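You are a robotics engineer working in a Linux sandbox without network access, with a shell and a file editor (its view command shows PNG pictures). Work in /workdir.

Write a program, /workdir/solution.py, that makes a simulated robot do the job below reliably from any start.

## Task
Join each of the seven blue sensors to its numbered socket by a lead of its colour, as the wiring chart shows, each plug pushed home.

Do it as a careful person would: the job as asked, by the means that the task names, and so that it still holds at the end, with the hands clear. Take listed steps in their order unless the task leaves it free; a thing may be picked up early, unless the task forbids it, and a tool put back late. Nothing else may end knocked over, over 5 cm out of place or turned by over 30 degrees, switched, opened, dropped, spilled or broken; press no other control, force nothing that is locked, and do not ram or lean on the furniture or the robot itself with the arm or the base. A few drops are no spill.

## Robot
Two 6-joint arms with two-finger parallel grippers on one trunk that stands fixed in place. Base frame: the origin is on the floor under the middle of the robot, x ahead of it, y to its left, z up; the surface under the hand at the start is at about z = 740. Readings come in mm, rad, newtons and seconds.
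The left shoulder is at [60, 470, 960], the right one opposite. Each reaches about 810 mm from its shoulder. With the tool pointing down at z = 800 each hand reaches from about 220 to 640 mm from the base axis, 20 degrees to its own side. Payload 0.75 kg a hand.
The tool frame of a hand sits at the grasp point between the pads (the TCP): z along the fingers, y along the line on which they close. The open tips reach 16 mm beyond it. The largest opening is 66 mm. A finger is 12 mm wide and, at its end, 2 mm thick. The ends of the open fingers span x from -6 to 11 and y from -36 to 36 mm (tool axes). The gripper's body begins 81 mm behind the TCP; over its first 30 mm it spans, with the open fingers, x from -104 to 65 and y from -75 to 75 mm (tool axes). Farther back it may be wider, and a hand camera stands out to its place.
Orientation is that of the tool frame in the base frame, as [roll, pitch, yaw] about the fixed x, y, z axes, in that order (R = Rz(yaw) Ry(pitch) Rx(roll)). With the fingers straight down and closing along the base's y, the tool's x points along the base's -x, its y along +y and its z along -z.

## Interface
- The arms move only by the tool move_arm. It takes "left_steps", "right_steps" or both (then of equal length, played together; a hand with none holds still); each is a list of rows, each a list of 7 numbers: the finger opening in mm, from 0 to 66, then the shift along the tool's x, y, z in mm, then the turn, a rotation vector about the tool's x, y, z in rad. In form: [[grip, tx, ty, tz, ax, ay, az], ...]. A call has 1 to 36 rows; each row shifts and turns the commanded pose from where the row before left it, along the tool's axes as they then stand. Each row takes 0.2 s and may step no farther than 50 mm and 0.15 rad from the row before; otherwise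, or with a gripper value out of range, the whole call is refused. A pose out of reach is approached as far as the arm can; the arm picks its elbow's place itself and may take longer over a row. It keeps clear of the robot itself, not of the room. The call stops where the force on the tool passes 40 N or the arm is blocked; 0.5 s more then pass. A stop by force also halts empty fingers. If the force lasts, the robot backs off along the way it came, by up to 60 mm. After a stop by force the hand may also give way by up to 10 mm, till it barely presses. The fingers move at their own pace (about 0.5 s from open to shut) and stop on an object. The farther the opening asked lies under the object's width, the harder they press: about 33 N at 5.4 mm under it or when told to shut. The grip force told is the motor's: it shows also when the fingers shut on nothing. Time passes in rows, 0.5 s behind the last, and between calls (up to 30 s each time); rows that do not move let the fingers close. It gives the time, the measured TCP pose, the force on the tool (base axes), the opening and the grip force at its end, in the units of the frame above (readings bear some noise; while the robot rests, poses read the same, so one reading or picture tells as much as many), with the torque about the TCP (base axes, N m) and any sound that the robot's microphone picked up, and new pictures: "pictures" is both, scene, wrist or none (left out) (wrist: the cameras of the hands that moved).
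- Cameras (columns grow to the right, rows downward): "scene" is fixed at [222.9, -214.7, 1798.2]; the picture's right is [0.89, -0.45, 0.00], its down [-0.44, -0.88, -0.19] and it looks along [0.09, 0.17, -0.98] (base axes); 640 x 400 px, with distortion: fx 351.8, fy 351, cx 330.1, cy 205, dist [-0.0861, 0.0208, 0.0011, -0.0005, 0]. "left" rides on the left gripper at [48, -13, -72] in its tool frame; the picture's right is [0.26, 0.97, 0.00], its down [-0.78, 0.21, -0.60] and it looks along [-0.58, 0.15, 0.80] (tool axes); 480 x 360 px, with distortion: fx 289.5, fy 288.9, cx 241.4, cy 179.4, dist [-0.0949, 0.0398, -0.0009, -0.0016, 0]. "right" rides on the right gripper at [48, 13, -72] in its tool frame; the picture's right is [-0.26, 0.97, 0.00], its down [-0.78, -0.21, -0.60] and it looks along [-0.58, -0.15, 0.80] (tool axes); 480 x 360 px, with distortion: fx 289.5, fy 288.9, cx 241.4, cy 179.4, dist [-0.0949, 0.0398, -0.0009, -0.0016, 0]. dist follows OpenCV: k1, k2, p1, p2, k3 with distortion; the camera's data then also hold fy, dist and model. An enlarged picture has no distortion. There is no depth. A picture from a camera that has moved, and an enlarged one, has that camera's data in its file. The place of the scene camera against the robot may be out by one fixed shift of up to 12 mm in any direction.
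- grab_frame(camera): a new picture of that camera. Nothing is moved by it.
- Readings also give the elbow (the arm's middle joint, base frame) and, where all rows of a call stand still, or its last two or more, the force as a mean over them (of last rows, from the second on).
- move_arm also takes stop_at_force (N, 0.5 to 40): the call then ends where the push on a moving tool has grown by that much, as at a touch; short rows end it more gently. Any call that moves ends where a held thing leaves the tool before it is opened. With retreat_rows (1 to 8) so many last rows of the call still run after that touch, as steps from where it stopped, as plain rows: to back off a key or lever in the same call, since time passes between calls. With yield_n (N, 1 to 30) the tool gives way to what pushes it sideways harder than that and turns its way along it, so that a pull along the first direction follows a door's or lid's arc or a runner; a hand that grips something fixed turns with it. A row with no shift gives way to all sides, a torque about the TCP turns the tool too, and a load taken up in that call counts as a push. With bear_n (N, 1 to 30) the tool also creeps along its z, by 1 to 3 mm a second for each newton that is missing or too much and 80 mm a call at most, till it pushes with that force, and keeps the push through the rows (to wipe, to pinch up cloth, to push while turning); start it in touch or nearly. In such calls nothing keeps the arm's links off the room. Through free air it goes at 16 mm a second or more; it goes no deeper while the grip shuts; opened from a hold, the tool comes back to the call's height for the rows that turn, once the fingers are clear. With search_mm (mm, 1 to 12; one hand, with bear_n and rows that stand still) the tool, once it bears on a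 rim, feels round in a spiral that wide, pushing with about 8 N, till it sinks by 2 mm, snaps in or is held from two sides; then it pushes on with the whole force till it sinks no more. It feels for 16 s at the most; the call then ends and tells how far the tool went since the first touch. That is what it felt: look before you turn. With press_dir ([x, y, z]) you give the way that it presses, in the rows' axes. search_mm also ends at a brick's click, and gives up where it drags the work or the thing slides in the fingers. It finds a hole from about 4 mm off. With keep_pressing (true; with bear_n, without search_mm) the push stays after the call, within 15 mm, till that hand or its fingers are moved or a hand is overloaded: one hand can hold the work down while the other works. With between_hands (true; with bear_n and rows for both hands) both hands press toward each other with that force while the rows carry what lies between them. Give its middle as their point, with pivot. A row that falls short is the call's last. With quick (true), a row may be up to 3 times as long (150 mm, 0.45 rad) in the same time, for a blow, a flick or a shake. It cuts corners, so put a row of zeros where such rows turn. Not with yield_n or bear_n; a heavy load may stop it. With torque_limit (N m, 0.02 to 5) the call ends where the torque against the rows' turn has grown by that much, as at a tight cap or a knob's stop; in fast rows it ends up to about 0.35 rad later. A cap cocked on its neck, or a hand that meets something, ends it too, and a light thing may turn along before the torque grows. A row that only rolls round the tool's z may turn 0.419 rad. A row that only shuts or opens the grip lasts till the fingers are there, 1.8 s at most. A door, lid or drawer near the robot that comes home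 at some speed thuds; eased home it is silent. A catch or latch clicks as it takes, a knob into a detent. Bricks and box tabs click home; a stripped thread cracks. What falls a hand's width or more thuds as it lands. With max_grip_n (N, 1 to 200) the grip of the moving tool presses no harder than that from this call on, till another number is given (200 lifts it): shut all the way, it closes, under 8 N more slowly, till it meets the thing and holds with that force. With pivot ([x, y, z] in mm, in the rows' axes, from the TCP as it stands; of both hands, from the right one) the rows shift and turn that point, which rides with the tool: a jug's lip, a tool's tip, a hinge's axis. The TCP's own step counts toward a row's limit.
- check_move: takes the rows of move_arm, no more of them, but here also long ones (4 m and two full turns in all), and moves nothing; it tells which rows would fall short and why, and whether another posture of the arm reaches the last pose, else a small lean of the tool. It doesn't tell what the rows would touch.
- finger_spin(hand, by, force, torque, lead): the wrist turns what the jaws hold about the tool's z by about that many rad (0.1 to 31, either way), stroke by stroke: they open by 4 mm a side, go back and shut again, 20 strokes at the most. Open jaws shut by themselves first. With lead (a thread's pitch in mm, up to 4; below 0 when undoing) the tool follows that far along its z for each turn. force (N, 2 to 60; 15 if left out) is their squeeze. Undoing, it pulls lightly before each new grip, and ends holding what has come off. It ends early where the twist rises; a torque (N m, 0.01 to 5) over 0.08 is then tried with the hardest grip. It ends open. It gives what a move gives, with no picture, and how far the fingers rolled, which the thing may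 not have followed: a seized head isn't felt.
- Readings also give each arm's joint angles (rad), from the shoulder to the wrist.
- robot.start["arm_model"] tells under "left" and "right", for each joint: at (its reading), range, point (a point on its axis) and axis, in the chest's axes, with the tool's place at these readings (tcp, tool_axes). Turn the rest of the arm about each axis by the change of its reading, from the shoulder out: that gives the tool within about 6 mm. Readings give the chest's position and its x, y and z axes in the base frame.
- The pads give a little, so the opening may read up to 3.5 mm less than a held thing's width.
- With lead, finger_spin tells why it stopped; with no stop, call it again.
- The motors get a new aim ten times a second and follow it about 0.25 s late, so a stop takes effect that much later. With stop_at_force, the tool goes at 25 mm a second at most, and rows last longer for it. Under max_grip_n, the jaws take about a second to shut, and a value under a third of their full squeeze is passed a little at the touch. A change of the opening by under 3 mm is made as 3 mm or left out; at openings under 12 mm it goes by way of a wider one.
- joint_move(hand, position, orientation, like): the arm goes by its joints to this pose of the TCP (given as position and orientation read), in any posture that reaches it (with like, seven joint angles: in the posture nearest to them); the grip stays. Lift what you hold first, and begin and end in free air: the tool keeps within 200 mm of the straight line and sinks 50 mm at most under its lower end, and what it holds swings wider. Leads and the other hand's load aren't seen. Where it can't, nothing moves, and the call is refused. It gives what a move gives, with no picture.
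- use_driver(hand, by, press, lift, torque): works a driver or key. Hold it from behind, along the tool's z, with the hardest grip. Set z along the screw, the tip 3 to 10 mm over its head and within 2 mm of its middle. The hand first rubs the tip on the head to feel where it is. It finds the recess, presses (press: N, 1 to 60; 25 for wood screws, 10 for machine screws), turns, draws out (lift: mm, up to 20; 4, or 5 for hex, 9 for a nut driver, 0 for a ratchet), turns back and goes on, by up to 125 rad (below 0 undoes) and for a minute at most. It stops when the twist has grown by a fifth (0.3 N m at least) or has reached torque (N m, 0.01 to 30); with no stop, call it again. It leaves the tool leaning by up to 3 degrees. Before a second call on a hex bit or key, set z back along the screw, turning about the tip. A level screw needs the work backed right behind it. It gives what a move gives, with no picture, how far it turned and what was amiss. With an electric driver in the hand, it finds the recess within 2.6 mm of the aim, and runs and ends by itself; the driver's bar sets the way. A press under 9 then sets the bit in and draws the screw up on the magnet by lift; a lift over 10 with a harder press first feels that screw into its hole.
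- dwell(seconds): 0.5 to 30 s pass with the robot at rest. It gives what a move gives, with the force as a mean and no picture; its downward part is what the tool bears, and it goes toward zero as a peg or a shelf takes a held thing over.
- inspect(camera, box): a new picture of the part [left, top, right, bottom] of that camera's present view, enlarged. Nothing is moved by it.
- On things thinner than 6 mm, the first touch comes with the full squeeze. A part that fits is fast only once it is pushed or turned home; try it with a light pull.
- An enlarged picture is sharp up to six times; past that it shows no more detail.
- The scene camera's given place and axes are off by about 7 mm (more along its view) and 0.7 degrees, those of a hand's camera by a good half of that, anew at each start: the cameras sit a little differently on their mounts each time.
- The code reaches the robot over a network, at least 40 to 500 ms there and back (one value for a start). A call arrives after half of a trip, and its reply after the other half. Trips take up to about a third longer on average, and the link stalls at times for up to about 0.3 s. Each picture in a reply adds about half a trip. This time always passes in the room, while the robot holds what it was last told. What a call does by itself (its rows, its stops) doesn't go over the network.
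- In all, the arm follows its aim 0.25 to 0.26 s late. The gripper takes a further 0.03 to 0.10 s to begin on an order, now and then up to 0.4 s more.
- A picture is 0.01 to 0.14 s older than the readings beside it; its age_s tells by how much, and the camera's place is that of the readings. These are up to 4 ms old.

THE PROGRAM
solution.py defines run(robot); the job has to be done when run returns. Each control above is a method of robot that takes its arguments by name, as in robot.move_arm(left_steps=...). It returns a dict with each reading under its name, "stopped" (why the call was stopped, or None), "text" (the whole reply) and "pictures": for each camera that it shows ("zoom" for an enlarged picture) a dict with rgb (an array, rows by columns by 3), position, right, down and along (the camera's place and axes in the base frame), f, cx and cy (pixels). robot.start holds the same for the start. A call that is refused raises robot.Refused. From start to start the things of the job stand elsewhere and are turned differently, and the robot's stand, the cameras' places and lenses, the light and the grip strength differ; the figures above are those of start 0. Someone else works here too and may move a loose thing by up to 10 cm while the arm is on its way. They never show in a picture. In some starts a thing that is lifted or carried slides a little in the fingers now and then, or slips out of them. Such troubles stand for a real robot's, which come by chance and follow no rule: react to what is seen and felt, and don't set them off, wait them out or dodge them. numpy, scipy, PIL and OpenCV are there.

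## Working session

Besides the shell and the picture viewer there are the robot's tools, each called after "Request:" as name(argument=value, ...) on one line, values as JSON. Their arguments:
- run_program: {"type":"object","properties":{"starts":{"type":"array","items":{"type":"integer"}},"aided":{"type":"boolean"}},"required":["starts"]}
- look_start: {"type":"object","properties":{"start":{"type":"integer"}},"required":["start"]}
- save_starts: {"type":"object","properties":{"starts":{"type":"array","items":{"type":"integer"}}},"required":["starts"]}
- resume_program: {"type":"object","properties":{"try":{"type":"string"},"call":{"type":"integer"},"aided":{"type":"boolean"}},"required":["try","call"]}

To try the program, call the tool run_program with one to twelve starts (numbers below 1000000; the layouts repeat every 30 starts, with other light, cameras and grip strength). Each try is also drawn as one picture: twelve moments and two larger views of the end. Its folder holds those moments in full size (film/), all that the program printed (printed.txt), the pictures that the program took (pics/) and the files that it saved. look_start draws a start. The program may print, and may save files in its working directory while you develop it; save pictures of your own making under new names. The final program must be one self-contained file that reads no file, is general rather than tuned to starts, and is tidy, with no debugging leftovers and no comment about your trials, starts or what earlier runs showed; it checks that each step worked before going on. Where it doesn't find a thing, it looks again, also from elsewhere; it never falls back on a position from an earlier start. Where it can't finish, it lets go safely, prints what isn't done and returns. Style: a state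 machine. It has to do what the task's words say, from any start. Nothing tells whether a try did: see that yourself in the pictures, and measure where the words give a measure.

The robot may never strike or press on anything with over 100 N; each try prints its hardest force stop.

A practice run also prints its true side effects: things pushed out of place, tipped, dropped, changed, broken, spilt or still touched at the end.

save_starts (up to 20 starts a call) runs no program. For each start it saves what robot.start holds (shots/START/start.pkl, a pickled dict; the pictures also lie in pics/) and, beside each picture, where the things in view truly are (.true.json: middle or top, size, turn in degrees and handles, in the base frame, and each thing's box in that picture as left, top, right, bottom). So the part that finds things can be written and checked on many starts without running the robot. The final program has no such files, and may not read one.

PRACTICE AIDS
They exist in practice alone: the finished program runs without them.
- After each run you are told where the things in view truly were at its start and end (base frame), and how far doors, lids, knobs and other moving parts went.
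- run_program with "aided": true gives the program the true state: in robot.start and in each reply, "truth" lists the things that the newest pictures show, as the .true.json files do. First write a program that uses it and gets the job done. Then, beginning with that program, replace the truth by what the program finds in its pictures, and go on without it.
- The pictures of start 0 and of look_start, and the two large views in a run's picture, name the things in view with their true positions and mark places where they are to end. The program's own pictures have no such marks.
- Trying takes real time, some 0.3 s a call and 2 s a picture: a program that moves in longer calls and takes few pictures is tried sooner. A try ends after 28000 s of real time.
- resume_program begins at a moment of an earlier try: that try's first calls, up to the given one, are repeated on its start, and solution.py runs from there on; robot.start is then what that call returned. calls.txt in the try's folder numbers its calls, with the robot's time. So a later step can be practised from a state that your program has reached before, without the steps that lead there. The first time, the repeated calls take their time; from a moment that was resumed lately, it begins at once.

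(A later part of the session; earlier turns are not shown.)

View /workdir/v/a.png

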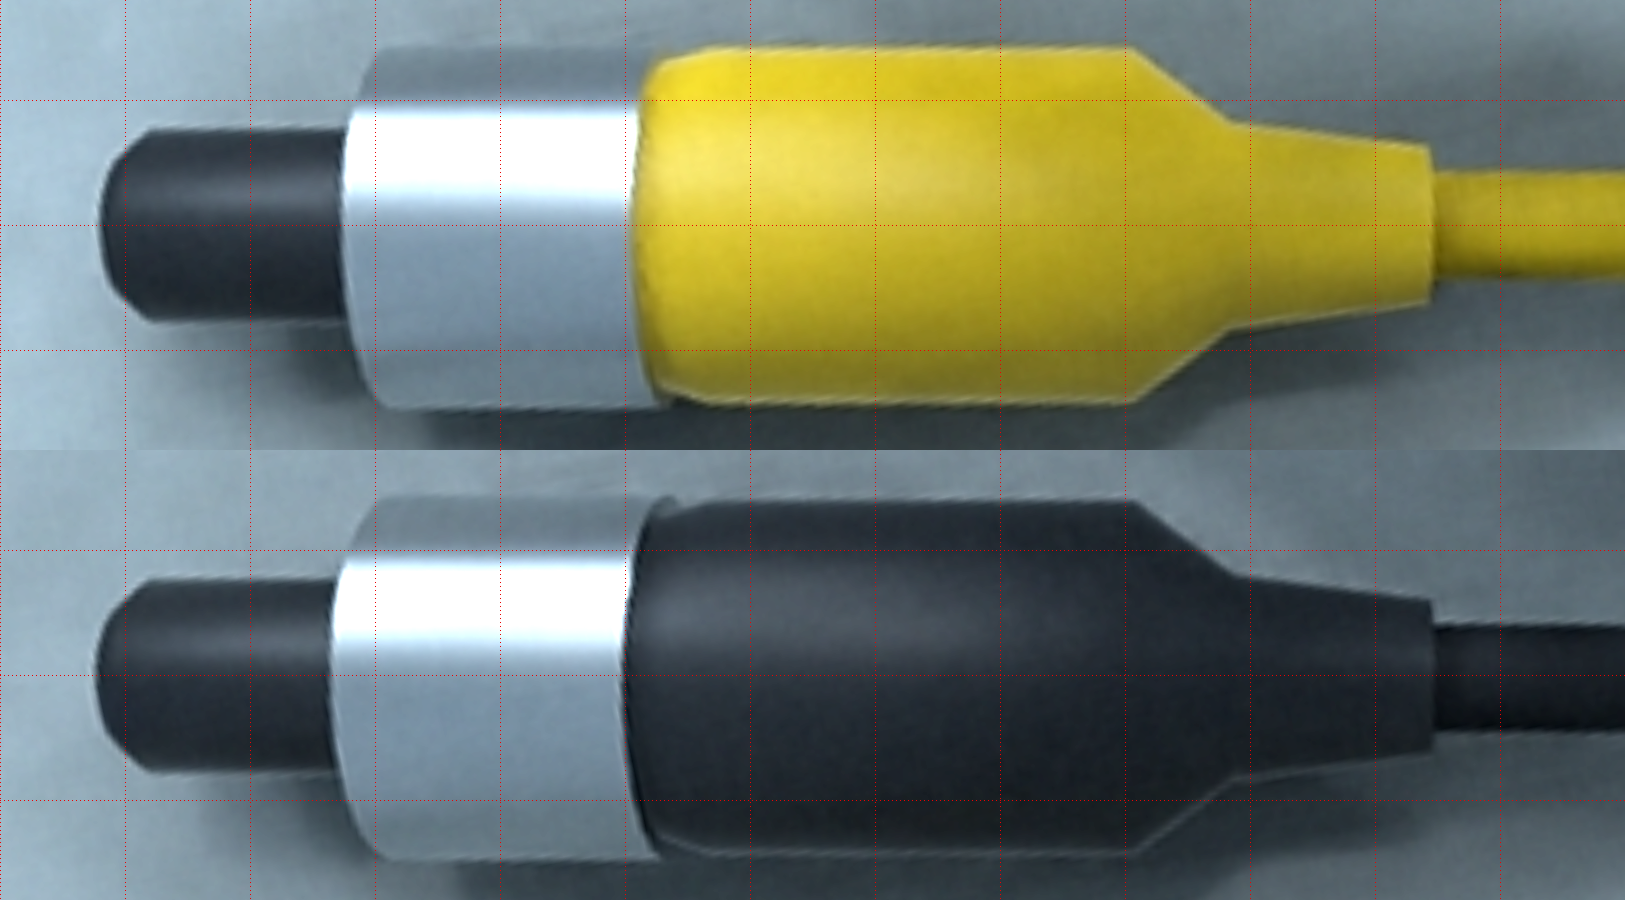

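```bash
cd /workdir; ls; wc -l src/*; cat src/a_geom.py
```

```text
base.py
dev.py
e1.py
e2.py
e3.py
e4.py
e5.py
e6.py
fit1.py
fit2.py
fit3.py
fit4.py
kin.py
pics
runs
shots
show.py
solution.py
src
start0
t1.py
util.py
v
  150 src/a_geom.py
  155 src/b_panel.py
  180 src/c_plug.py
   72 src/x_rig.py
  557 total
import itertools
import time

import cv2
import numpy as np
from scipy import ndimage
from scipy.optimize import least_squares, linear_sum_assignment
from scipy.spatial.transform import Rotation

HANDS = ("left", "right")
SIDE = {"left": -1, "right": 1}
UP = np.array([0.0, 0.0, 1.0])
TABLE = 740.0


def unit(v):
    v = np.asarray(v, float)
    return v / np.linalg.norm(v, axis=-1, keepdims=True)


def turn(rotvec):
    return cv2.Rodrigues(np.asarray(rotvec, float))[0]


def turn_of(R):
    return Rotation.from_matrix(R).as_rotvec()


def rot(axis, a):
    c, s = np.cos(a), np.sin(a)
    if axis == 0:
        return np.array([[1, 0, 0], [0, c, -s], [0, s, c]])
    if axis == 1:
        return np.array([[c, 0, s], [0, 1, 0], [-s, 0, c]])
    return np.array([[c, -s, 0], [s, c, 0], [0, 0, 1]])


def heading(azimuth):
    return np.array([np.cos(azimuth), np.sin(azimuth), 0.0])


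def leaning(azimuth, lean, side=1):
    """Tool axes with the fingers leaning from straight down toward an azimuth.
    With side 1 the hand camera is on the underside, with -1 on the upper side."""
    h = heading(azimuth)
    z = np.sin(lean) * h - np.cos(lean) * UP
    x = -side * (np.cos(lean) * h + np.sin(lean) * UP)
    return np.stack([x, np.cross(z, x), z], 1)


# ---------------------------------------------------------------- arm kinematics

UPPER_ARM = np.array([60.0, 0.0, 300.0])
FOREARM = 300.0
HAND_LENGTH = 199.7
TOOL_AT_ZERO = np.array([[0, 0, 1.0], [0, 1, 0], [-1, 0, 0]])
JOINT_LOW = np.array([-3.054, -1.815, 0.3, -3.054, -1.833, -3.054])
JOINT_HIGH = np.array([3.054, 1.222, 3.107, 3.054, 2.199, 3.054])


def shoulder(hand):
    return np.array([60.0, -470.0 * SIDE[hand], 960.0])


def forward(hand, q):
    s = SIDE[hand]
    upper = rot(2, s * q[0]) @ rot(1, q[1])
    fore = upper @ rot(1, q[2] - np.pi / 2)
    R = fore @ rot(0, s * q[3]) @ rot(1, q[4]) @ rot(0, s * q[5]) @ TOOL_AT_ZERO
    return shoulder(hand) + upper @ UPPER_ARM + fore[:, 0] * FOREARM + R[:, 2] * HAND_LENGTH, R


def inverse(hand, p, R, bend=1):
    """Joint angles for a tool pose (bend: sign of the wrist's pitch), or None."""
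    s = SIDE[hand]
    w = p - R[:, 2] * HAND_LENGTH - shoulder(hand)
    length, crook = np.linalg.norm(UPPER_ARM), np.arctan2(UPPER_ARM[0], UPPER_ARM[2])
    c = (w @ w - length ** 2 - FOREARM ** 2) / (2 * length * FOREARM)
    if abs(c) > 1:
        return None
    e = np.arccos(c)
    waist = np.arctan2(w[1], w[0])
    lift = np.arctan2(np.hypot(w[0], w[1]), w[2]) - crook - np.arctan2(
        FOREARM * np.sin(e), length + FOREARM * np.cos(e))
    M = (rot(2, waist) @ rot(1, lift + e + crook - np.pi / 2)).T @ R @ TOOL_AT_ZERO.T
    return np.array([s * waist, lift, e + crook, s * np.arctan2(bend * M[1, 0], -bend * M[2, 0]),
                     bend * np.arccos(np.clip(M[0, 0], -1, 1)),
                     s * np.arctan2(bend * M[0, 1], bend * M[0, 2])])


# ---------------------------------------------------------------- cameras

class View:
    """A picture with its camera: place p and axes R (right, down, along as columns)."""

    def __init__(self, picture):
        self.rgb = np.asarray(picture["rgb"])
        self.p = np.array(picture["position"], float)
        u, _, v = np.linalg.svd(np.stack([picture[k] for k in ("right", "down", "along")], 1))
        self.R = u @ v
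        self.f = np.array([picture["f"], picture.get("fy", picture["f"])], float)
        self.c = np.array([picture["cx"], picture["cy"]], float)
        dist = picture.get("dist")
        self.dist = np.zeros(5) if dist is None else np.array(dist, float)
        self.size = np.array(self.rgb.shape[1::-1])

    def project(self, points, pose=None):
        p, R = pose or (self.p, self.R)
        d = (np.asarray(points, float) - p) @ R
        z = np.maximum(d[..., 2], 1.0)
        x, y = np.clip(d[..., 0] / z, -3, 3), np.clip(d[..., 1] / z, -3, 3)
        k1, k2, p1, p2, _ = self.dist
        r2 = np.minimum(x * x + y * y, 2.0)
        g = 1 + k1 * r2 + k2 * r2 * r2
        return np.stack([x * g + 2 * p1 * x * y + p2 * (r2 + 2 * x * x),
                         y * g + p1 * (r2 + 2 * y * y) + 2 * p2 * x * y], -1) * self.f + self.c

    def rays(self, pixels):
        n = (np.asarray(pixels, float).reshape(-1, 1, 2) - self.c) / self.f
        n = cv2.undistortPointsIter(n, np.eye(3), self.dist, None, None, (3, 20, 1e-8))[:, 0]
        return np.c_[n, np.ones(len(n))] @ self.R.T

    def on_level(self, pixels, z):
        d = self.rays(pixels)
        return self.p + d * ((z - self.p[2]) / d[:, 2])[:, None]

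    def inside(self, pixels, margin=0):
        return ((pixels >= margin) & (pixels <= self.size - 1 - margin)).all(-1)

    def sample(self, points, image=None):
        return sample(self.rgb if image is None else image, self.project(points))


def sample(image, pixels):
    """Bilinear samples of an image at an array of pixel positions."""
    flat = np.asarray(pixels, np.float32).reshape(-1, 2)
    grid = np.zeros((-(-len(flat) // 512) * 512, 2), np.float32)
    grid[:len(flat)] = flat
    out = cv2.remap(image, grid.reshape(-1, 512, 2), None, cv2.INTER_LINEAR,
                    borderMode=cv2.BORDER_REPLICATE)
    return out.reshape(len(grid), -1)[:len(flat)].reshape(pixels.shape[:-1] + image.shape[2:])


def nudged(pose, d):
    """A pose shifted by d[:3] and turned about its own place by d[3:]."""
    return pose[0] + d[:3], turn(d[3:]) @ pose[1]


def pose_change(a, b):
    return np.r_[b[0] - a[0], turn_of(b[1] @ a[1].T)]
```

```bash
cd /workdir; cat src/b_panel.py src/c_plug.py
```

```text
# ---------------------------------------------------------------- the panel

PITCH, ROW_GAP = 44.0, 115.0
SOCKET_TOP, SENSOR_TOP = TABLE + 38.0, TABLE + 52.0
# Holes 0-6 are the sockets and 7-13 the sensors, each from left to right, about the panel's middle.
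HOLES = np.array([[(r - 0.5) * ROW_GAP, (3 - k) * PITCH, (SOCKET_TOP, SENSOR_TOP)[r]]
                  for r in (0, 1) for k in range(7)])


class Panel:
    def __init__(self, middle, yaw):
        self.p, self.R, self.yaw = np.array([middle[0], middle[1], 0.0]), rot(2, yaw), yaw
        self.holes = self.world(HOLES)

    def world(self, points):
        return np.asarray(points, float) @ self.R.T + self.p

    def local(self, points):
        return (np.asarray(points, float) - self.p) @ self.R


def dark_spots(view):
    """Middles of the dark elliptical spots in a picture."""
    grey = cv2.GaussianBlur(view.rgb.astype(np.float32).mean(2), (0, 0), 0.6)
    spots = []
    for level in range(10, 100, 3):
        _, labels, stats, middles = cv2.connectedComponentsWithStats(
            (grey < level).astype(np.uint8), connectivity=4)
        for k in np.nonzero((stats[:, 4] > 20) & (stats[:, 4] < 1500))[0]:
            x, y, w, h, area = stats[k]
            if not view.inside(np.array([[x, y], [x + w, y + h]]), 2).all():
                continue
            m = cv2.moments((labels[y:y + h, x:x + w] == k).astype(np.uint8), True)
            low, high = np.linalg.eigvalsh([[m["mu20"], m["mu11"]], [m["mu11"], m["mu02"]]]) / area
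            if high < 6 * low and area > 0.97 * 4 * np.pi * np.sqrt(low * high):
                spots.append((area, middles[k]))
    kept = []
    for _, spot in sorted(spots, key=lambda s: -s[0]):
        if all(np.linalg.norm(spot - other) > 5 for other in kept):
            kept.append(spot)
    return np.array(kept).reshape(-1, 2)


def blueness(rgb):
    r, g, b = np.moveaxis(rgb.astype(np.float32), -1, 0)
    return (b > 1.9 * r + 12) & (b > 1.4 * g)


def match_panel(view):
    """The panel that best explains the dark spots, with the pixels of its holes (NaN: unseen)."""
    spots = dark_spots(view)
    if len(spots) < 8:
        return None
    levels = [view.on_level(spots, z)[:, :2] for z in (SOCKET_TOP, SENSOR_TOP)]
    blue = cv2.blur(blueness(view.rgb).astype(np.float32), (3, 3))
    best = None
    for a, b in itertools.permutations(levels[1], 2):
        if abs(np.linalg.norm(a - b) - PITCH) > 6 or a[1] <= b[1]:
            continue
        yaw = np.arctan2(b[0] - a[0], a[1] - b[1])
        for k in range(7, 14):
            model = HOLES @ rot(2, yaw).T
            model = model[:, :2] - model[k, :2] + a
            for _ in range(3):
                gaps = np.vstack([np.linalg.norm(model[7 * r:7 * r + 7, None] - levels[r], axis=2)
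                                  for r in (0, 1)])
                near, good = gaps.argmin(1), gaps.min(1) < 9
                found = np.array([levels[i // 7][j] for i, j in enumerate(near)])
                if good.sum() < 3:
                    break
                A = cv2.estimateAffinePartial2D(HOLES[good, :2], found[good], ransacReprojThreshold=50)[0]
                model = HOLES[:, :2] @ A[:, :2].T + A[:, 2]
            else:
                panel = Panel(A[:, 2], np.arctan2(A[1, 0], A[0, 0]))
                score = good.sum() + view.sample(panel.holes[7:] + panel.R[:, 0] * 11, blue).sum() / 2
                if best is None or score > best[0]:
                    best = score, panel, np.where(good[:, None], spots[near], np.nan)
    if best is None or best[0] < 11:
        return None
    return best[1:]


def fit_pose(view, spread, points, pixels, normals=None, noise=0.3, start=None):
    """Robust correction of a camera's pose from image points (or edge points with their
    normals), under a prior covariance. Returns it with its covariance and the residuals."""
    prior, pose = np.linalg.inv(spread), (view.p, view.R)
    d = np.zeros(6) if start is None else start.copy()
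    steps = np.diag([0.01] * 3 + [1e-5] * 3)

    def residual(x):
        r = view.project(points, nudged(pose, x)) - pixels
        return r.ravel() if normals is None else (r * normals).sum(1)

    for round_ in range(8):
        r = residual(d)
        J = np.stack([(residual(d + s) - r) / s.sum() for s in steps], 1)
        scale = max(2.5 * noise, np.median(abs(r)) * (3 if round_ < 5 else 0))
        w = 1 / (1 + (r / scale) ** 2) ** 2 / noise ** 2
        H = prior + J.T @ (J * w[:, None])
        d -= np.linalg.solve(H, prior @ d + J.T @ (w * r))
    return d, np.linalg.inv(H), residual(d)


class Calibration:
    """Kalman filter for what the readings don't tell. The world is tied to the panel; the state
    is the base's place in it, and for each arm six joint offsets and its camera's mounting."""

    ARM = np.r_[np.radians([0.5, 0.5, 0.7, 2.2, 2.2, 2.8]), [3.5] * 3, np.radians([0.35] * 3)]
    BASE = np.r_[12.0, 12.0, 2.5, np.radians([0.15, 0.15, 0.8])]
    PLAY = np.r_[[0.6] * 3, np.radians([0.2] * 3)]

    def __init__(self):
        self.x = np.zeros(30)
        self.P = np.diag(np.r_[self.BASE, self.ARM, self.ARM] ** 2)

    def part(self, hand, x=None):
        x = self.x if x is None else x
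        return x[:6], x[6 + 12 * HANDS.index(hand):][:12]

    def tool(self, hand, q, x=None):
        """True tool pose at these joint readings."""
        base, arm = self.part(hand, x)
        p, R = forward(hand, q + arm[:6])
        B = turn(base[3:])
        return B @ (p - BENCH_MIDDLE) + BENCH_MIDDLE + base[:3], B @ R

    def joints(self, hand, p, R, bend=1):
        """Joint readings at which the tool has this true pose, or None."""
        base, arm = self.part(hand)
        B = turn(base[3:])
        q = inverse(hand, B.T @ (p - base[:3] - BENCH_MIDDLE) + BENCH_MIDDLE, B.T @ R, bend)
        return None if q is None else q - arm[:6]

    def camera(self, hand, q, mount, x=None):
        arm = self.part(hand, x)[1]
        p, R = self.tool(hand, q, x)
        at, axes = nudged(mount, arm[6:])
        return p + R @ at, R @ axes

    def spread(self, hand, q, mount):
        pose = self.camera(hand, q, mount)
        J = np.stack([pose_change(pose, self.camera(hand, q, mount, self.x + s)) / 1e-4
                      for s in 1e-4 * np.eye(30)], 1)
        return J, J @ self.P @ J.T + np.diag(self.PLAY ** 2)

    def learn(self, J, spread, d, left_over):
        gain = self.P @ J.T @ np.linalg.inv(spread)
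        self.x = self.x + gain @ d
        self.P = self.P - gain @ (spread - left_over) @ gain.T
        self.P = (self.P + self.P.T) / 2


BENCH_MIDDLE = np.array([450.0, 0.0, TABLE])


# ---------------------------------------------------------------- plugs

COLOURS = ("yellow", "orange", "black")
# A plug's outline: (distance from its tip, radius) of tip, nut, body, shoulder and sleeve.
TIP_END, NUT_END, BODY_END, PLUG_END = 11.0, 22.0, 41.0, 53.0
OUTLINE = (((1.3, 3.9), (TIP_END, 3.9)), ((TIP_END, 7.5), (NUT_END, 7.5)),
           ((NUT_END, 7.2), (BODY_END, 7.2)), ((BODY_END, 7.2), (44.5, 4.2)),
           ((44.5, 4.2), (PLUG_END, 3.1)))
PLUG_LEVEL = TABLE + 7.4


def ramp(x, low, high):
    return np.clip((x - low) / (high - low), 0, 1).astype(np.float32)


def colour_maps(rgb, light):
    """How much each pixel looks like each lead colour; light is the bench's colour."""
    r, g, b = np.moveaxis(rgb.astype(np.float32) / np.float32(light), -1, 0)
    warm = ramp((r - b) / (r + 0.12), 0.3, 0.55)
    hue = ramp((g - b) / np.maximum(r - b, 0.02), 0.38, 0.56)
    dark = ramp(np.maximum(np.maximum(r, g), b * 0.9), 0.62, 0.42) * (1 - warm)
    return {"yellow": warm * hue, "orange": warm * (1 - hue), "black": dark}


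def plug_stencils(angle, scale):
    """Weights for the parts of a plug that points along angle, about the middle of its nut."""
    n = int(np.ceil(40 * scale))
    v, u = np.mgrid[-n:n + 1, -n:n + 1] / scale
    s = 16.5 - (u * np.cos(angle) + v * np.sin(angle))
    t = abs(v * np.cos(angle) - u * np.sin(angle))
    edge = 0.5 / scale

    def part(s0, s1, t0, t1):
        w = ramp(s, s0 - edge, s0 + edge) * ramp(s, s1 + edge, s1 - edge)
        w = w * ramp(t, t0 - edge, t0 + edge) * ramp(t, t1 + edge, t1 - edge)
        return w / w.sum()

    return {"tip": part(1.5, 9.5, -9, 3), "nut": part(13, 20, -9, 4.5),
            "body": 0.8 * part(24, 40, -9, 6) + 0.2 * part(42, 52, -9, 2.6),
            "round tip": 0.7 * part(0, 8, 5.5, 8.5) + 0.3 * part(-5, -2, -9, 4),
            "round body": 0.5 * part(24, 40, 9, 11.5) + 0.5 * part(46, 53, 5.5, 9)}


def plug_scores(maps, colour, angle, scale, flanked=False):
    """For each pixel, how well a plug with its nut there fits (at most 1)."""
    k = plug_stencils(angle, scale)

    def mean(name, part):
        return cv2.filter2D(maps[name], -1, k[part], borderType=cv2.BORDER_REPLICATE)

    tip = mean("black", "tip") - (0.3 if flanked else 0.6) * mean("black", "round tip")
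    body = mean(colour, "body") - (0.2 if flanked else 0.6) * mean(colour, "round body")
    nut = 1 - (0.7 if colour == "black" else 1) * mean(colour, "nut")
    return np.cbrt(np.maximum(tip, 0.02) * np.maximum(body, 0) ** 1.2 * np.maximum(nut, 0) ** 0.8)


class Plug:
    """A plug's tip and the unit vector from there to its cable."""

    def __init__(self, colour, tip, axis, score=0.0):
        self.colour, self.tip, self.axis, self.score = colour, np.array(tip, float), unit(axis), score

    def at(self, s):
        return self.tip + np.multiply.outer(s, self.axis)

    def seen_from(self, pose):
        return Plug(self.colour, (self.tip - pose[0]) @ pose[1], self.axis @ pose[1], self.score)

    def carried(self, pose):
        return Plug(self.colour, pose[0] + pose[1] @ self.tip, pose[1] @ self.axis, self.score)


def search_plug(view, guess, light, reach, swing, normal=None, flanked=False):
    """The best match within reach (mm) and swing (rad) of the guess, in the plane through its
    axis that has this normal (else that faces the camera)."""
    nut = guess.at(16.5)
    side = unit(np.cross(view.p - nut if normal is None else normal, guess.axis))
    n = int(reach + 40)
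    v, u = np.mgrid[-n:n + 1, -n:n + 1].astype(float)
    points = nut + u[..., None] * -guess.axis + v[..., None] * side
    pixels = view.project(points)
    maps = colour_maps(sample(cv2.GaussianBlur(view.rgb, (0, 0), 0.8), pixels), light)
    near = (1 - 0.1 * (np.hypot(u, v) / reach) ** 2) * (np.hypot(u, v) <= reach) * view.inside(pixels, 3)
    best = Plug(guess.colour, guess.tip, guess.axis)
    for angle in np.linspace(-swing, swing, 2 * int(np.ceil(swing / 0.08)) + 1):
        scores = plug_scores(maps, guess.colour, angle, 1.0, flanked) * near
        k = np.unravel_index(scores.argmax(), scores.shape)
        if scores[k] > best.score:
            axis = np.cos(angle) * guess.axis - np.sin(angle) * side
            best = Plug(guess.colour, points[k] - 16.5 * axis, axis, float(scores[k]))
    return best


def plug_edges(plug, eye):
    """Points on the edges that the plug shows to the eye, with outward directions and parts."""
    a, w = plug.axis, eye - plug.tip
    level = w @ a
    distance = np.linalg.norm(w - level * a)
    front = (w - level * a) / distance
    side = np.cross(a, front)
    points, outward, parts = [], [], []
    for part, ((s0, r0), (s1, r1)) in enumerate(OUTLINE):
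        t = np.linspace(0, 1, (7, 7, 11, 4, 6)[part] + 2)[1:-1]
        s, r, slope = s0 + t * (s1 - s0), r0 + t * (r1 - r0), (r1 - r0) / (s1 - s0)
        cos = np.clip((r + slope * (level - s)) / distance, -0.95, 0.95)
        for sign in (-1, 1):
            radial = cos[:, None] * front + sign * np.sqrt(1 - cos ** 2)[:, None] * side
            points.append(plug.at(s) + r[:, None] * radial)
            outward.append(unit(radial - slope * a))
            parts += [part] * len(t)
    rings = ((0.0, 2.8, 0.7, np.sign(level), 5), (TIP_END, 7.5 if level > TIP_END else 3.9, 0.45, 1, 7),
             (NUT_END, 7.4, 0.9, 1, 11))
    for part, (s, r, span, near, count) in enumerate(rings, 5):
        t = np.linspace(-span, span, count)
        points.append(plug.at(s) + r * (near * np.cos(t)[:, None] * front + np.sin(t)[:, None] * side))
        outward.append(np.tile(-a, (count, 1)))
        parts += [part] * count
    return np.vstack(points), np.vstack(outward), np.array(parts)


def edge_offsets(strength, offsets):
    """Sub-sample place and height of each row's strongest peak."""
    k = 1 + strength[:, 1:-1].argmax(1)
    rows = np.arange(len(k))
    a, b, c = strength[rows, k - 1], strength[rows, k], strength[rows, k + 1]
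    shift = np.clip(0.5 * (a - c) / np.minimum(a - 2 * b + c, -1e-6), -0.5, 0.5)
    return offsets[k] + shift * (offsets[1] - offsets[0]), np.where((b >= a) & (b >= c), b, 0)


def fit_plug(view, start, prior, spread, swing):
    """Refines a plug's pose on the picture's edges. The prior pose holds it with these spreads
    (mm, a number or a matrix; rad). The score becomes the share of edge points that fit."""
    image = np.sqrt(cv2.GaussianBlur(view.rgb.astype(np.float32), (0, 0), 0.7) + 4)
    sideways = unit(np.cross(prior.axis, view.p - prior.tip))
    tilts = np.stack([sideways, np.cross(prior.axis, sideways)])
    middle = prior.at(25.0)

    def plug_of(x):
        axis = unit(prior.axis + x[3:] @ tilts)
        return Plug(prior.colour, middle + x[:3] - 25.0 * axis, axis)

    x = np.r_[start.at(25.0) - middle, tilts @ start.axis / (start.axis @ prior.axis)]
    info = np.zeros((5, 5))
    info[:3, :3] = np.linalg.inv(spread if np.ndim(spread) else np.eye(3) * spread ** 2)
    info[3:, 3:] = np.eye(2) / swing ** 2
    per_mm = view.f[0] / np.linalg.norm(middle - view.p)
    steps = np.diag([0.01] * 3 + [3e-4] * 2)
    for reach in (2.5, 2.0, 1.2, 0.8, 0.6):
        points, outward, parts = plug_edges(plug_of(x), view.p)
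        pixels = view.project(points)
        normals = unit(view.project(points + 0.05 * outward) - pixels)
        span = max(reach * per_mm, 2.0)
        offsets = np.arange(-span, span + 0.1, 0.5)
        line = pixels[:, None] + offsets[:, None] * normals[:, None]
        step = sample(image, line + 0.7 * normals[:, None]) - sample(image, line - 0.7 * normals[:, None])
        strength = np.linalg.norm(step, axis=2)
        dark_inside = np.isin(parts, (0, 5)) | (np.isin(parts, (2, 3, 4, 7)) & (prior.colour == "black"))
        strength[dark_inside] = np.maximum(step[dark_inside].sum(2), 0) / 3 ** 0.5
        strength[parts == 6] = np.maximum(-step[parts == 6].sum(2), 0) / 3 ** 0.5
        if prior.colour != "black":
            coloured = np.isin(parts, (2, 3, 4, 7))
            strength[coloured] = np.maximum(step[coloured] @ np.float32([-0.8, 0, 0.8]), 0)
        found, height = edge_offsets(strength * (1 - 0.3 * (offsets / span) ** 2), offsets)
        targets = pixels + found[:, None] * normals
        trust = ramp(height, 0.35, 1.2) * view.inside(pixels, 3) * np.where(parts == 1, 0.3, 1)

        def residual(y):
            return ((view.project(plug_edges(plug_of(y), view.p)[0]) - targets) * normals).sum(1) / per_mm

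        for _ in range(3):
            r = residual(x)
            J = np.stack([(residual(x + s) - r) / s.sum() for s in steps], 1)
            w = trust / (1 + (r / (0.35 * reach)) ** 2) ** 2 / 0.15 ** 2
            x = x - np.linalg.solve(info + J.T @ (J * w[:, None]), info @ x + J.T @ (w * r))
    plug = plug_of(x)
    r = residual(x)
    plug.score = float(((abs(r) < max(0.3, 0.8 / per_mm)) & (trust > 0.1))[parts != 1].mean())
    return plug
```

```bash
cd /workdir; cat src/x_rig.py e5.py dev.py show.py util.py
```

```text
import pickle
np.set_printoptions(precision=2,suppress=True,linewidth=200)
LOG=open('log.txt','w')
def log(*a): print(*a,file=LOG,flush=True)
class Rig:
    def __init__(s,robot):
        s.r=robot; s.last=dict(robot.start); s.n=0; s.hist=[]; s.cal=Calibration()
        s.grip={h:66. for h in HANDS}; s.cmd={h:s.read(h) for h in HANDS}; s.mount={}
        for h in HANDS:
            v=View(robot.start['pictures'][h]); p,R=s.read(h); s.mount[h]=(R.T@(v.p-p),R.T@v.R)
        s.scene=View(robot.start['pictures']['scene'])
    def read(s,h): return np.array(s.last[h+'_position'],float),Rotation.from_euler('xyz',s.last[h+'_orientation']).as_matrix()
    def q(s,h):
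        q=np.delete(s.last[h+'_joint angles'],2); r=inverse(h,*s.read(h),np.sign(q[4]))
        return r if r is not None and abs(r-q).max()<.02 else q
    def true(s,h): return s.cal.tool(h,s.q(h))
    def rows(s,h,p,R,step=40,tn=.13):
        p0,R0=s.cmd[h]; w=turn_of(R0.T@R); n=max(1,int(np.ceil(max(np.linalg.norm(p-p0)/step,np.linalg.norm(w)/tn))))
        out=[];Rc=R0
        for i in range(n):
            out.append([float(v) for v in (s.grip[h],*(Rc.T@(p-p0)/n),*(w/n))]); Rc=Rc@turn(w/n)
        s.cmd[h]=(p,R); return out
    def play(s,h,rows,**kw):
        for i in range(0,len(rows),36):
            r=s.r.move_arm(**{h+'_steps':rows[i:i+36]},**kw); s.last.update(r)
            extra=[l for l in r['text'].split('\n') if not l.startswith(('left','right','chest','clock'))]
            if r['stopped'] or extra: log('STOP',r['stopped'],extra)
            if r['stopped']: break
        log(h,r['clock'],s.true(h)[0],'lag',pose_change(s.cmd[h],s.read(h))*[1,1,1,57,57,57],'F',r[h+'_contact_force'],'gap',r[h+'_finger_gap'],r[h+'_grip_force'],'q',s.q(h))
        s.hist.append((h,s.cmd[h],s.read(h),s.q(h),r[h+'_contact_force'],r[h+'_wrist_torque'],s.true(h),r['stopped'])); pickle.dump(s.hist,open('hist.pkl','wb'))
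        return r
    def go(s,h,p,R,grip=None,step=40,dither=False,**kw):
        if grip is not None: s.grip[h]=grip
        q=s.cal.joints(h,np.array(p,float),R); rows=s.rows(h,*forward(h,q),step=step)
        if dither:
            for a in np.linspace(1,0,9)*(-1)**np.arange(9): rows+=s.rows(h,*forward(h,q+a*np.array([8,-22,14,10,10,10])*1e-3))
        return s.play(h,rows,**kw)
    def pic(s,cam,box=None,name=None):
        r=s.r.grab_frame(camera=cam) if box is None else s.r.inspect(camera=cam,box=[int(b) for b in box])
        c=r['pictures'][cam if box is None else 'zoom']; v=View(c); s.n+=1
        if cam=='scene': v.p,v.R=s.scene.p,s.scene.R
        else:
            p,R=s.mount[cam]; Rt=v.R@R.T; q=inverse(cam,v.p-Rt@p,Rt,np.sign(s.q(cam)[4])); v.q=q
            v.p,v.R=s.cal.camera(cam,q,s.mount[cam]); v.tool=s.cal.tool(cam,q)
        pickle.dump((name,cam,v.__dict__,s.panel.__dict__ if hasattr(s,'panel') else None),open(f'p{s.n:03d}_{name}.pkl','wb'))
        return v
    def zoom(s,P,w,name):
        u,v=s.scene.project(P); W,H=s.scene.size; hh=w*H/W
        u=np.clip(u,w/2,W-w/2); v=np.clip(v,hh/2,H-hh/2)
        return s.pic('scene',[u-w/2,v-hh/2,u+w/2,v+hh/2],name=name)
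    def setup(s):
        s.go('left',[330,600,1100],leaning(0,0)); s.go('right',[330,-600,1100],leaning(0,0))
        v=s.pic('scene',name='all'); P=v.on_level(np.argwhere(blueness(v.rgb))[:,::-1],SENSOR_TOP); P=P[(P[:,0]<680)&(P[:,0]>400)&(abs(P[:,1])<330)]
        C=(np.percentile(P,3,axis=0)+np.percentile(P,97,axis=0))/2+[-45,0,0]
        v=s.zoom(C,150,'z'); s.panel,px=match_panel(v); ok=np.isfinite(px[:,0])
        d,_,r=fit_pose(v,np.diag(np.r_[6,6,10,.01,.01,.01]**2),s.panel.holes[ok],px[ok]); s.scene.p,s.scene.R=nudged((v.p,v.R),d); log('panel',s.panel.p,s.panel.yaw,ok.sum(),d,r.std())
    def calibrate(s,h):
        sg=-SIDE[h]; C=s.panel.world([0,0,785])
        for az,tl,dist in ((-15,5,320),(-45,10,250),(-90,25,250),(15,30,220),(-40,40,200)):
            R=leaning(np.radians(az*sg),np.radians(tl)); p,A=s.mount[h]; cam=C-R@unit(A@[0,-.33,1])*dist
            while (q:=inverse(h,cam-R@p,R)) is None or q[2]<.4: cam=cam+[0,sg*10,0]
            s.go(h,cam-R@p,R); v=s.pic(h,name='cal'); m=match_panel(v)
            if m is None: log('no match'); continue
            ok=np.isfinite(m[1][:,0]); J,S=s.cal.spread(h,v.q,s.mount[h]); d,L,r=fit_pose(v,S,s.panel.holes[ok],m[1][ok])
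            log('cal',ok.sum(),d*[1,1,1,57,57,57],r.std(),'chi',d@np.linalg.solve(S,d))
            if d@np.linalg.solve(S,d)<40: s.cal.learn(J,S,d,L)
        log(s.cal.x*np.r_[1,1,1,[57]*9,1,1,1,[57]*9,1,1,1,[57]*3])
    def zoomhand(s,h,P,k,name):
        v=View(s.r.start['pictures'][h]); u,w=v.project(P,s.cal.camera(h,s.q(h),s.mount[h])); W,H=v.size/k/2
        u=np.clip(u,W,v.size[0]-W); w=np.clip(w,H,v.size[1]-H)
        return s.pic(h,[u-W,w-H,u+W,w+H],name)
def run(robot):
    g=Rig(robot); g.setup(); h='right'; g.calibrate(h)
    a=np.radians(35)
    def pick(c,az):
        d=heading(az); R=leaning(az+np.pi,-a); P=np.array([*c,747.3])-g.cal.x[:3]*[-1,-1,0]-d*6
        T=P-R@[2.5,0,8]
        g.go(h,T+[0,0,100],R,grip=32); g.go(h,T+[0,0,30],R,dither=True); g.pic(h,name='pre')
        g.go(h,T,R,dither=True); g.pic(h,name='pre')
        g.go(h,T,R,grip=0); g.play(h,[[0,0,0,0,0,0,0]]*2); g.pic(h,name='held')
        g.go(h,T+[0,0,100],R); g.pic(h,name='held'); g.zoom(T,220,'s')
        return R.T@(P+d*31.5-T),R.T@d
    def insert(k,az,tip):
        R=leaning(az,np.pi/2-a); T=g.panel.holes[k]-R@tip
        g.go(h,T+[0,0,70],R); g.go(h,T+[0,0,6],R,dither=True); g.pic(h,name='ins'); g.zoom(T,220,'s')
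        g.play(h,[[0,0,0,0,0,0,0]]*3,bear_n=20,search_mm=5,press_dir=list(R.T@-UP)); g.pic(h,name='ins')
        g.play(h,[[24,0,0,0,0,0,0]]*3); g.grip[h]=24; g.cmd[h]=g.read(h); g.pic(h,name='ins')
        g.go(h,T-R[:,2]*70,R); g.pic(h,name='ins'); g.go(h,T-R[:,2]*70+[0,0,100],R)
        g.go(h,[330,-500,1000],leaning(0,0)); g.zoom(T,220,'s')
    tip,ax=pick([343,-329],np.radians(118)); insert(13,np.radians(70),tip)
import glob,pickle,sys,json
for _f in sorted(glob.glob('src/[a-w]_*.py')): exec(compile(open(_f).read(),_f,'exec'))
from util import sheet
np.set_printoptions(precision=2,suppress=True,linewidth=200)
def lv(f):
    t=pickle.load(open(f,'rb')); v=View.__new__(View); v.__dict__=t[2]; v.name=f.split('/')[-1][1:-4]; v.cam=t[1]
    if t[3] is not None: v.panel=Panel(t[3]['p'],t[3]['yaw'])
    return v
def views(run,*pats):
    run=sorted(glob.glob('runs/'+run+'*'))[-1]
    return [lv(f) for f in sorted(f for p in pats for f in glob.glob(f'{run}/p[0-9][0-9][0-9]*_{p}.pkl'))]
def canvas(v,k=2): return cv2.resize(v.rgb[:,:,::-1],None,fx=k,fy=k,interpolation=cv2.INTER_CUBIC)
def dots(im,px,k=2,col=(0,0,255),r=1):
    for u in np.reshape(px,(-1,2)):
        if np.isfinite(u).all() and abs(u).max()<5000: cv2.circle(im,tuple(((u+.5)*k*8-4).astype(int).tolist()),r*8,col,-1,cv2.LINE_AA,3)
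def drawplug(im,v,p,k=2,col=(0,0,255)): dots(im,v.project(plug_edges(p,v.p)[0]),k,col)
def jac(h,q):
    a=forward(h,q); return np.stack([pose_change(a,forward(h,q+s))/1e-5 for s in 1e-5*np.eye(6)],1)
import sys; from util import *
run=sorted(glob.glob('runs/'+sys.argv[1]+'*'))[-1]; pats=sys.argv[2].split(',')
fs=sorted(f for p in pats for f in glob.glob(f'{run}/p[0-9][0-9][0-9]*_{p}.pkl'))
if len(sys.argv)>3: a,b=sys.argv[3].split(':'); fs=fs[int(a):int(b)]
ims=[]
for f in fs:
    im=pickle.load(open(f,'rb'))[2]['rgb'][:,:,::-1].copy(); im=cv2.resize(im,None,fx=480/im.shape[1],fy=480/im.shape[1],interpolation=cv2.INTER_AREA)
    cv2.putText(im,f.split('/')[-1][1:-4],(4,16),0,.5,(0,0,255),1); ims.append(im)
sheet(ims,'v/a.png',4,gain=1.4)
import pickle, numpy as np, cv2, json
def proj(c,P):
    P=np.asarray(P,float); d=P-np.asarray(c['position'])
    z=d@np.asarray(c['along']); x=d@np.asarray(c['right'])/z; y=d@np.asarray(c['down'])/z
    k=c.get('dist')
    if k is not None:
        r2=x*x+y*y; g=1+k[0]*r2+k[1]*r2*r2+k[4]*r2**3
        x,y=x*g+2*k[2]*x*y+k[3]*(r2+2*x*x), y*g+k[2]*(r2+2*y*y)+2*k[3]*x*y
    return np.stack([c['f']*x+c['cx'],c.get('fy',c['f'])*y+c['cy']],-1)
def top(c,z=745,x=(150,800),y=(-650,550),res=1.0):
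    X,Y=np.meshgrid(np.arange(x[1],x[0],-res),np.arange(y[1],y[0],-res),indexing='ij')
    uv=proj(c,np.stack([X,Y,np.full_like(X,z,dtype=float)],-1)).astype(np.float32)
    return cv2.remap(c['rgb'],uv[...,0],uv[...,1],cv2.INTER_CUBIC)
import glob
def sheet(ims,out,cols=3,size=None,gain=1.):
    ims=[cv2.imread(i) if isinstance(i,str) else i for i in ims]
    if size: ims=[cv2.resize(i,None,fx=size/i.shape[1],fy=size/i.shape[1],interpolation=cv2.INTER_AREA if size<i.shape[1] else cv2.INTER_CUBIC) for i in ims]
    H=max(i.shape[0] for i in ims);W=max(i.shape[1] for i in ims)
    rows=-(-len(ims)//cols); o=np.zeros((rows*H,cols*W,3),np.uint8)
    for k,i in enumerate(ims): o[k//cols*H:k//cols*H+i.shape[0],k%cols*W:k%cols*W+i.shape[1]]=i
    cv2.imwrite(out,np.clip(o*float(gain),0,255).astype(np.uint8))
def load(run,pat='*'):
    return [pickle.load(open(f,'rb')) for f in sorted(glob.glob(f'{run}/**/p[0-9][0-9][0-9]_{pat}.pkl',recursive=True))]
def rays(c,uv):
    uv=np.asarray(uv,float).reshape(-1,2)
    K=np.array([[c['f'],0,c['cx']],[0,c.get('fy',c['f']),c['cy']],[0,0,1]])
    d=c.get('dist'); d=np.zeros(5) if d is None else np.asarray(d,float)
    n=cv2.undistortPointsIter(uv[:,None],K,d,None,None,(3,30,1e-9))[:,0]
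    return np.c_[n,np.ones(len(n))]@np.array([c['right'],c['down'],c['along']])
def onz(c,uv,z):
    d=rays(c,uv); return c['position']+d*((z-c['position'][2])/d[:,2])[:,None]
def find_holes(c):
    g=c['rgb'].astype(np.float32).mean(2); g=cv2.GaussianBlur(g,(0,0),.6)
    out=[]
    for th in range(14,90,3):
        n,lab,st,cen=cv2.connectedComponentsWithStats((g<th).astype(np.uint8),connectivity=4)
        for k in range(1,n):
            x,y,w,h,a=st[k]
            if a<25 or a>1500 or x<4 or y<4 or x+w>g.shape[1]-4 or y+h>g.shape[0]-4: continue
            m=(lab[y-4:y+h+4,x-4:x+w+4]==k).astype(np.uint8)
            M=cv2.moments(m,True); det=(M['mu20']*M['mu02']-M['mu11']**2)/a/a
            if det<=0 or a/(4*np.pi*np.sqrt(det))<.975: continue
            ev=np.linalg.eigvalsh([[M['mu20'],M['mu11']],[M['mu11'],M['mu02']]])
            if ev[1]>6*ev[0]: continue
            out.append((*cen[k],a,th))
    res=[]
    for o in sorted(out,key=lambda o:-o[2]):
        if all(np.hypot(o[0]-r[0],o[1]-r[1])>5 for r in res): res.append(o)
    return np.array(res).reshape(-1,4)
```

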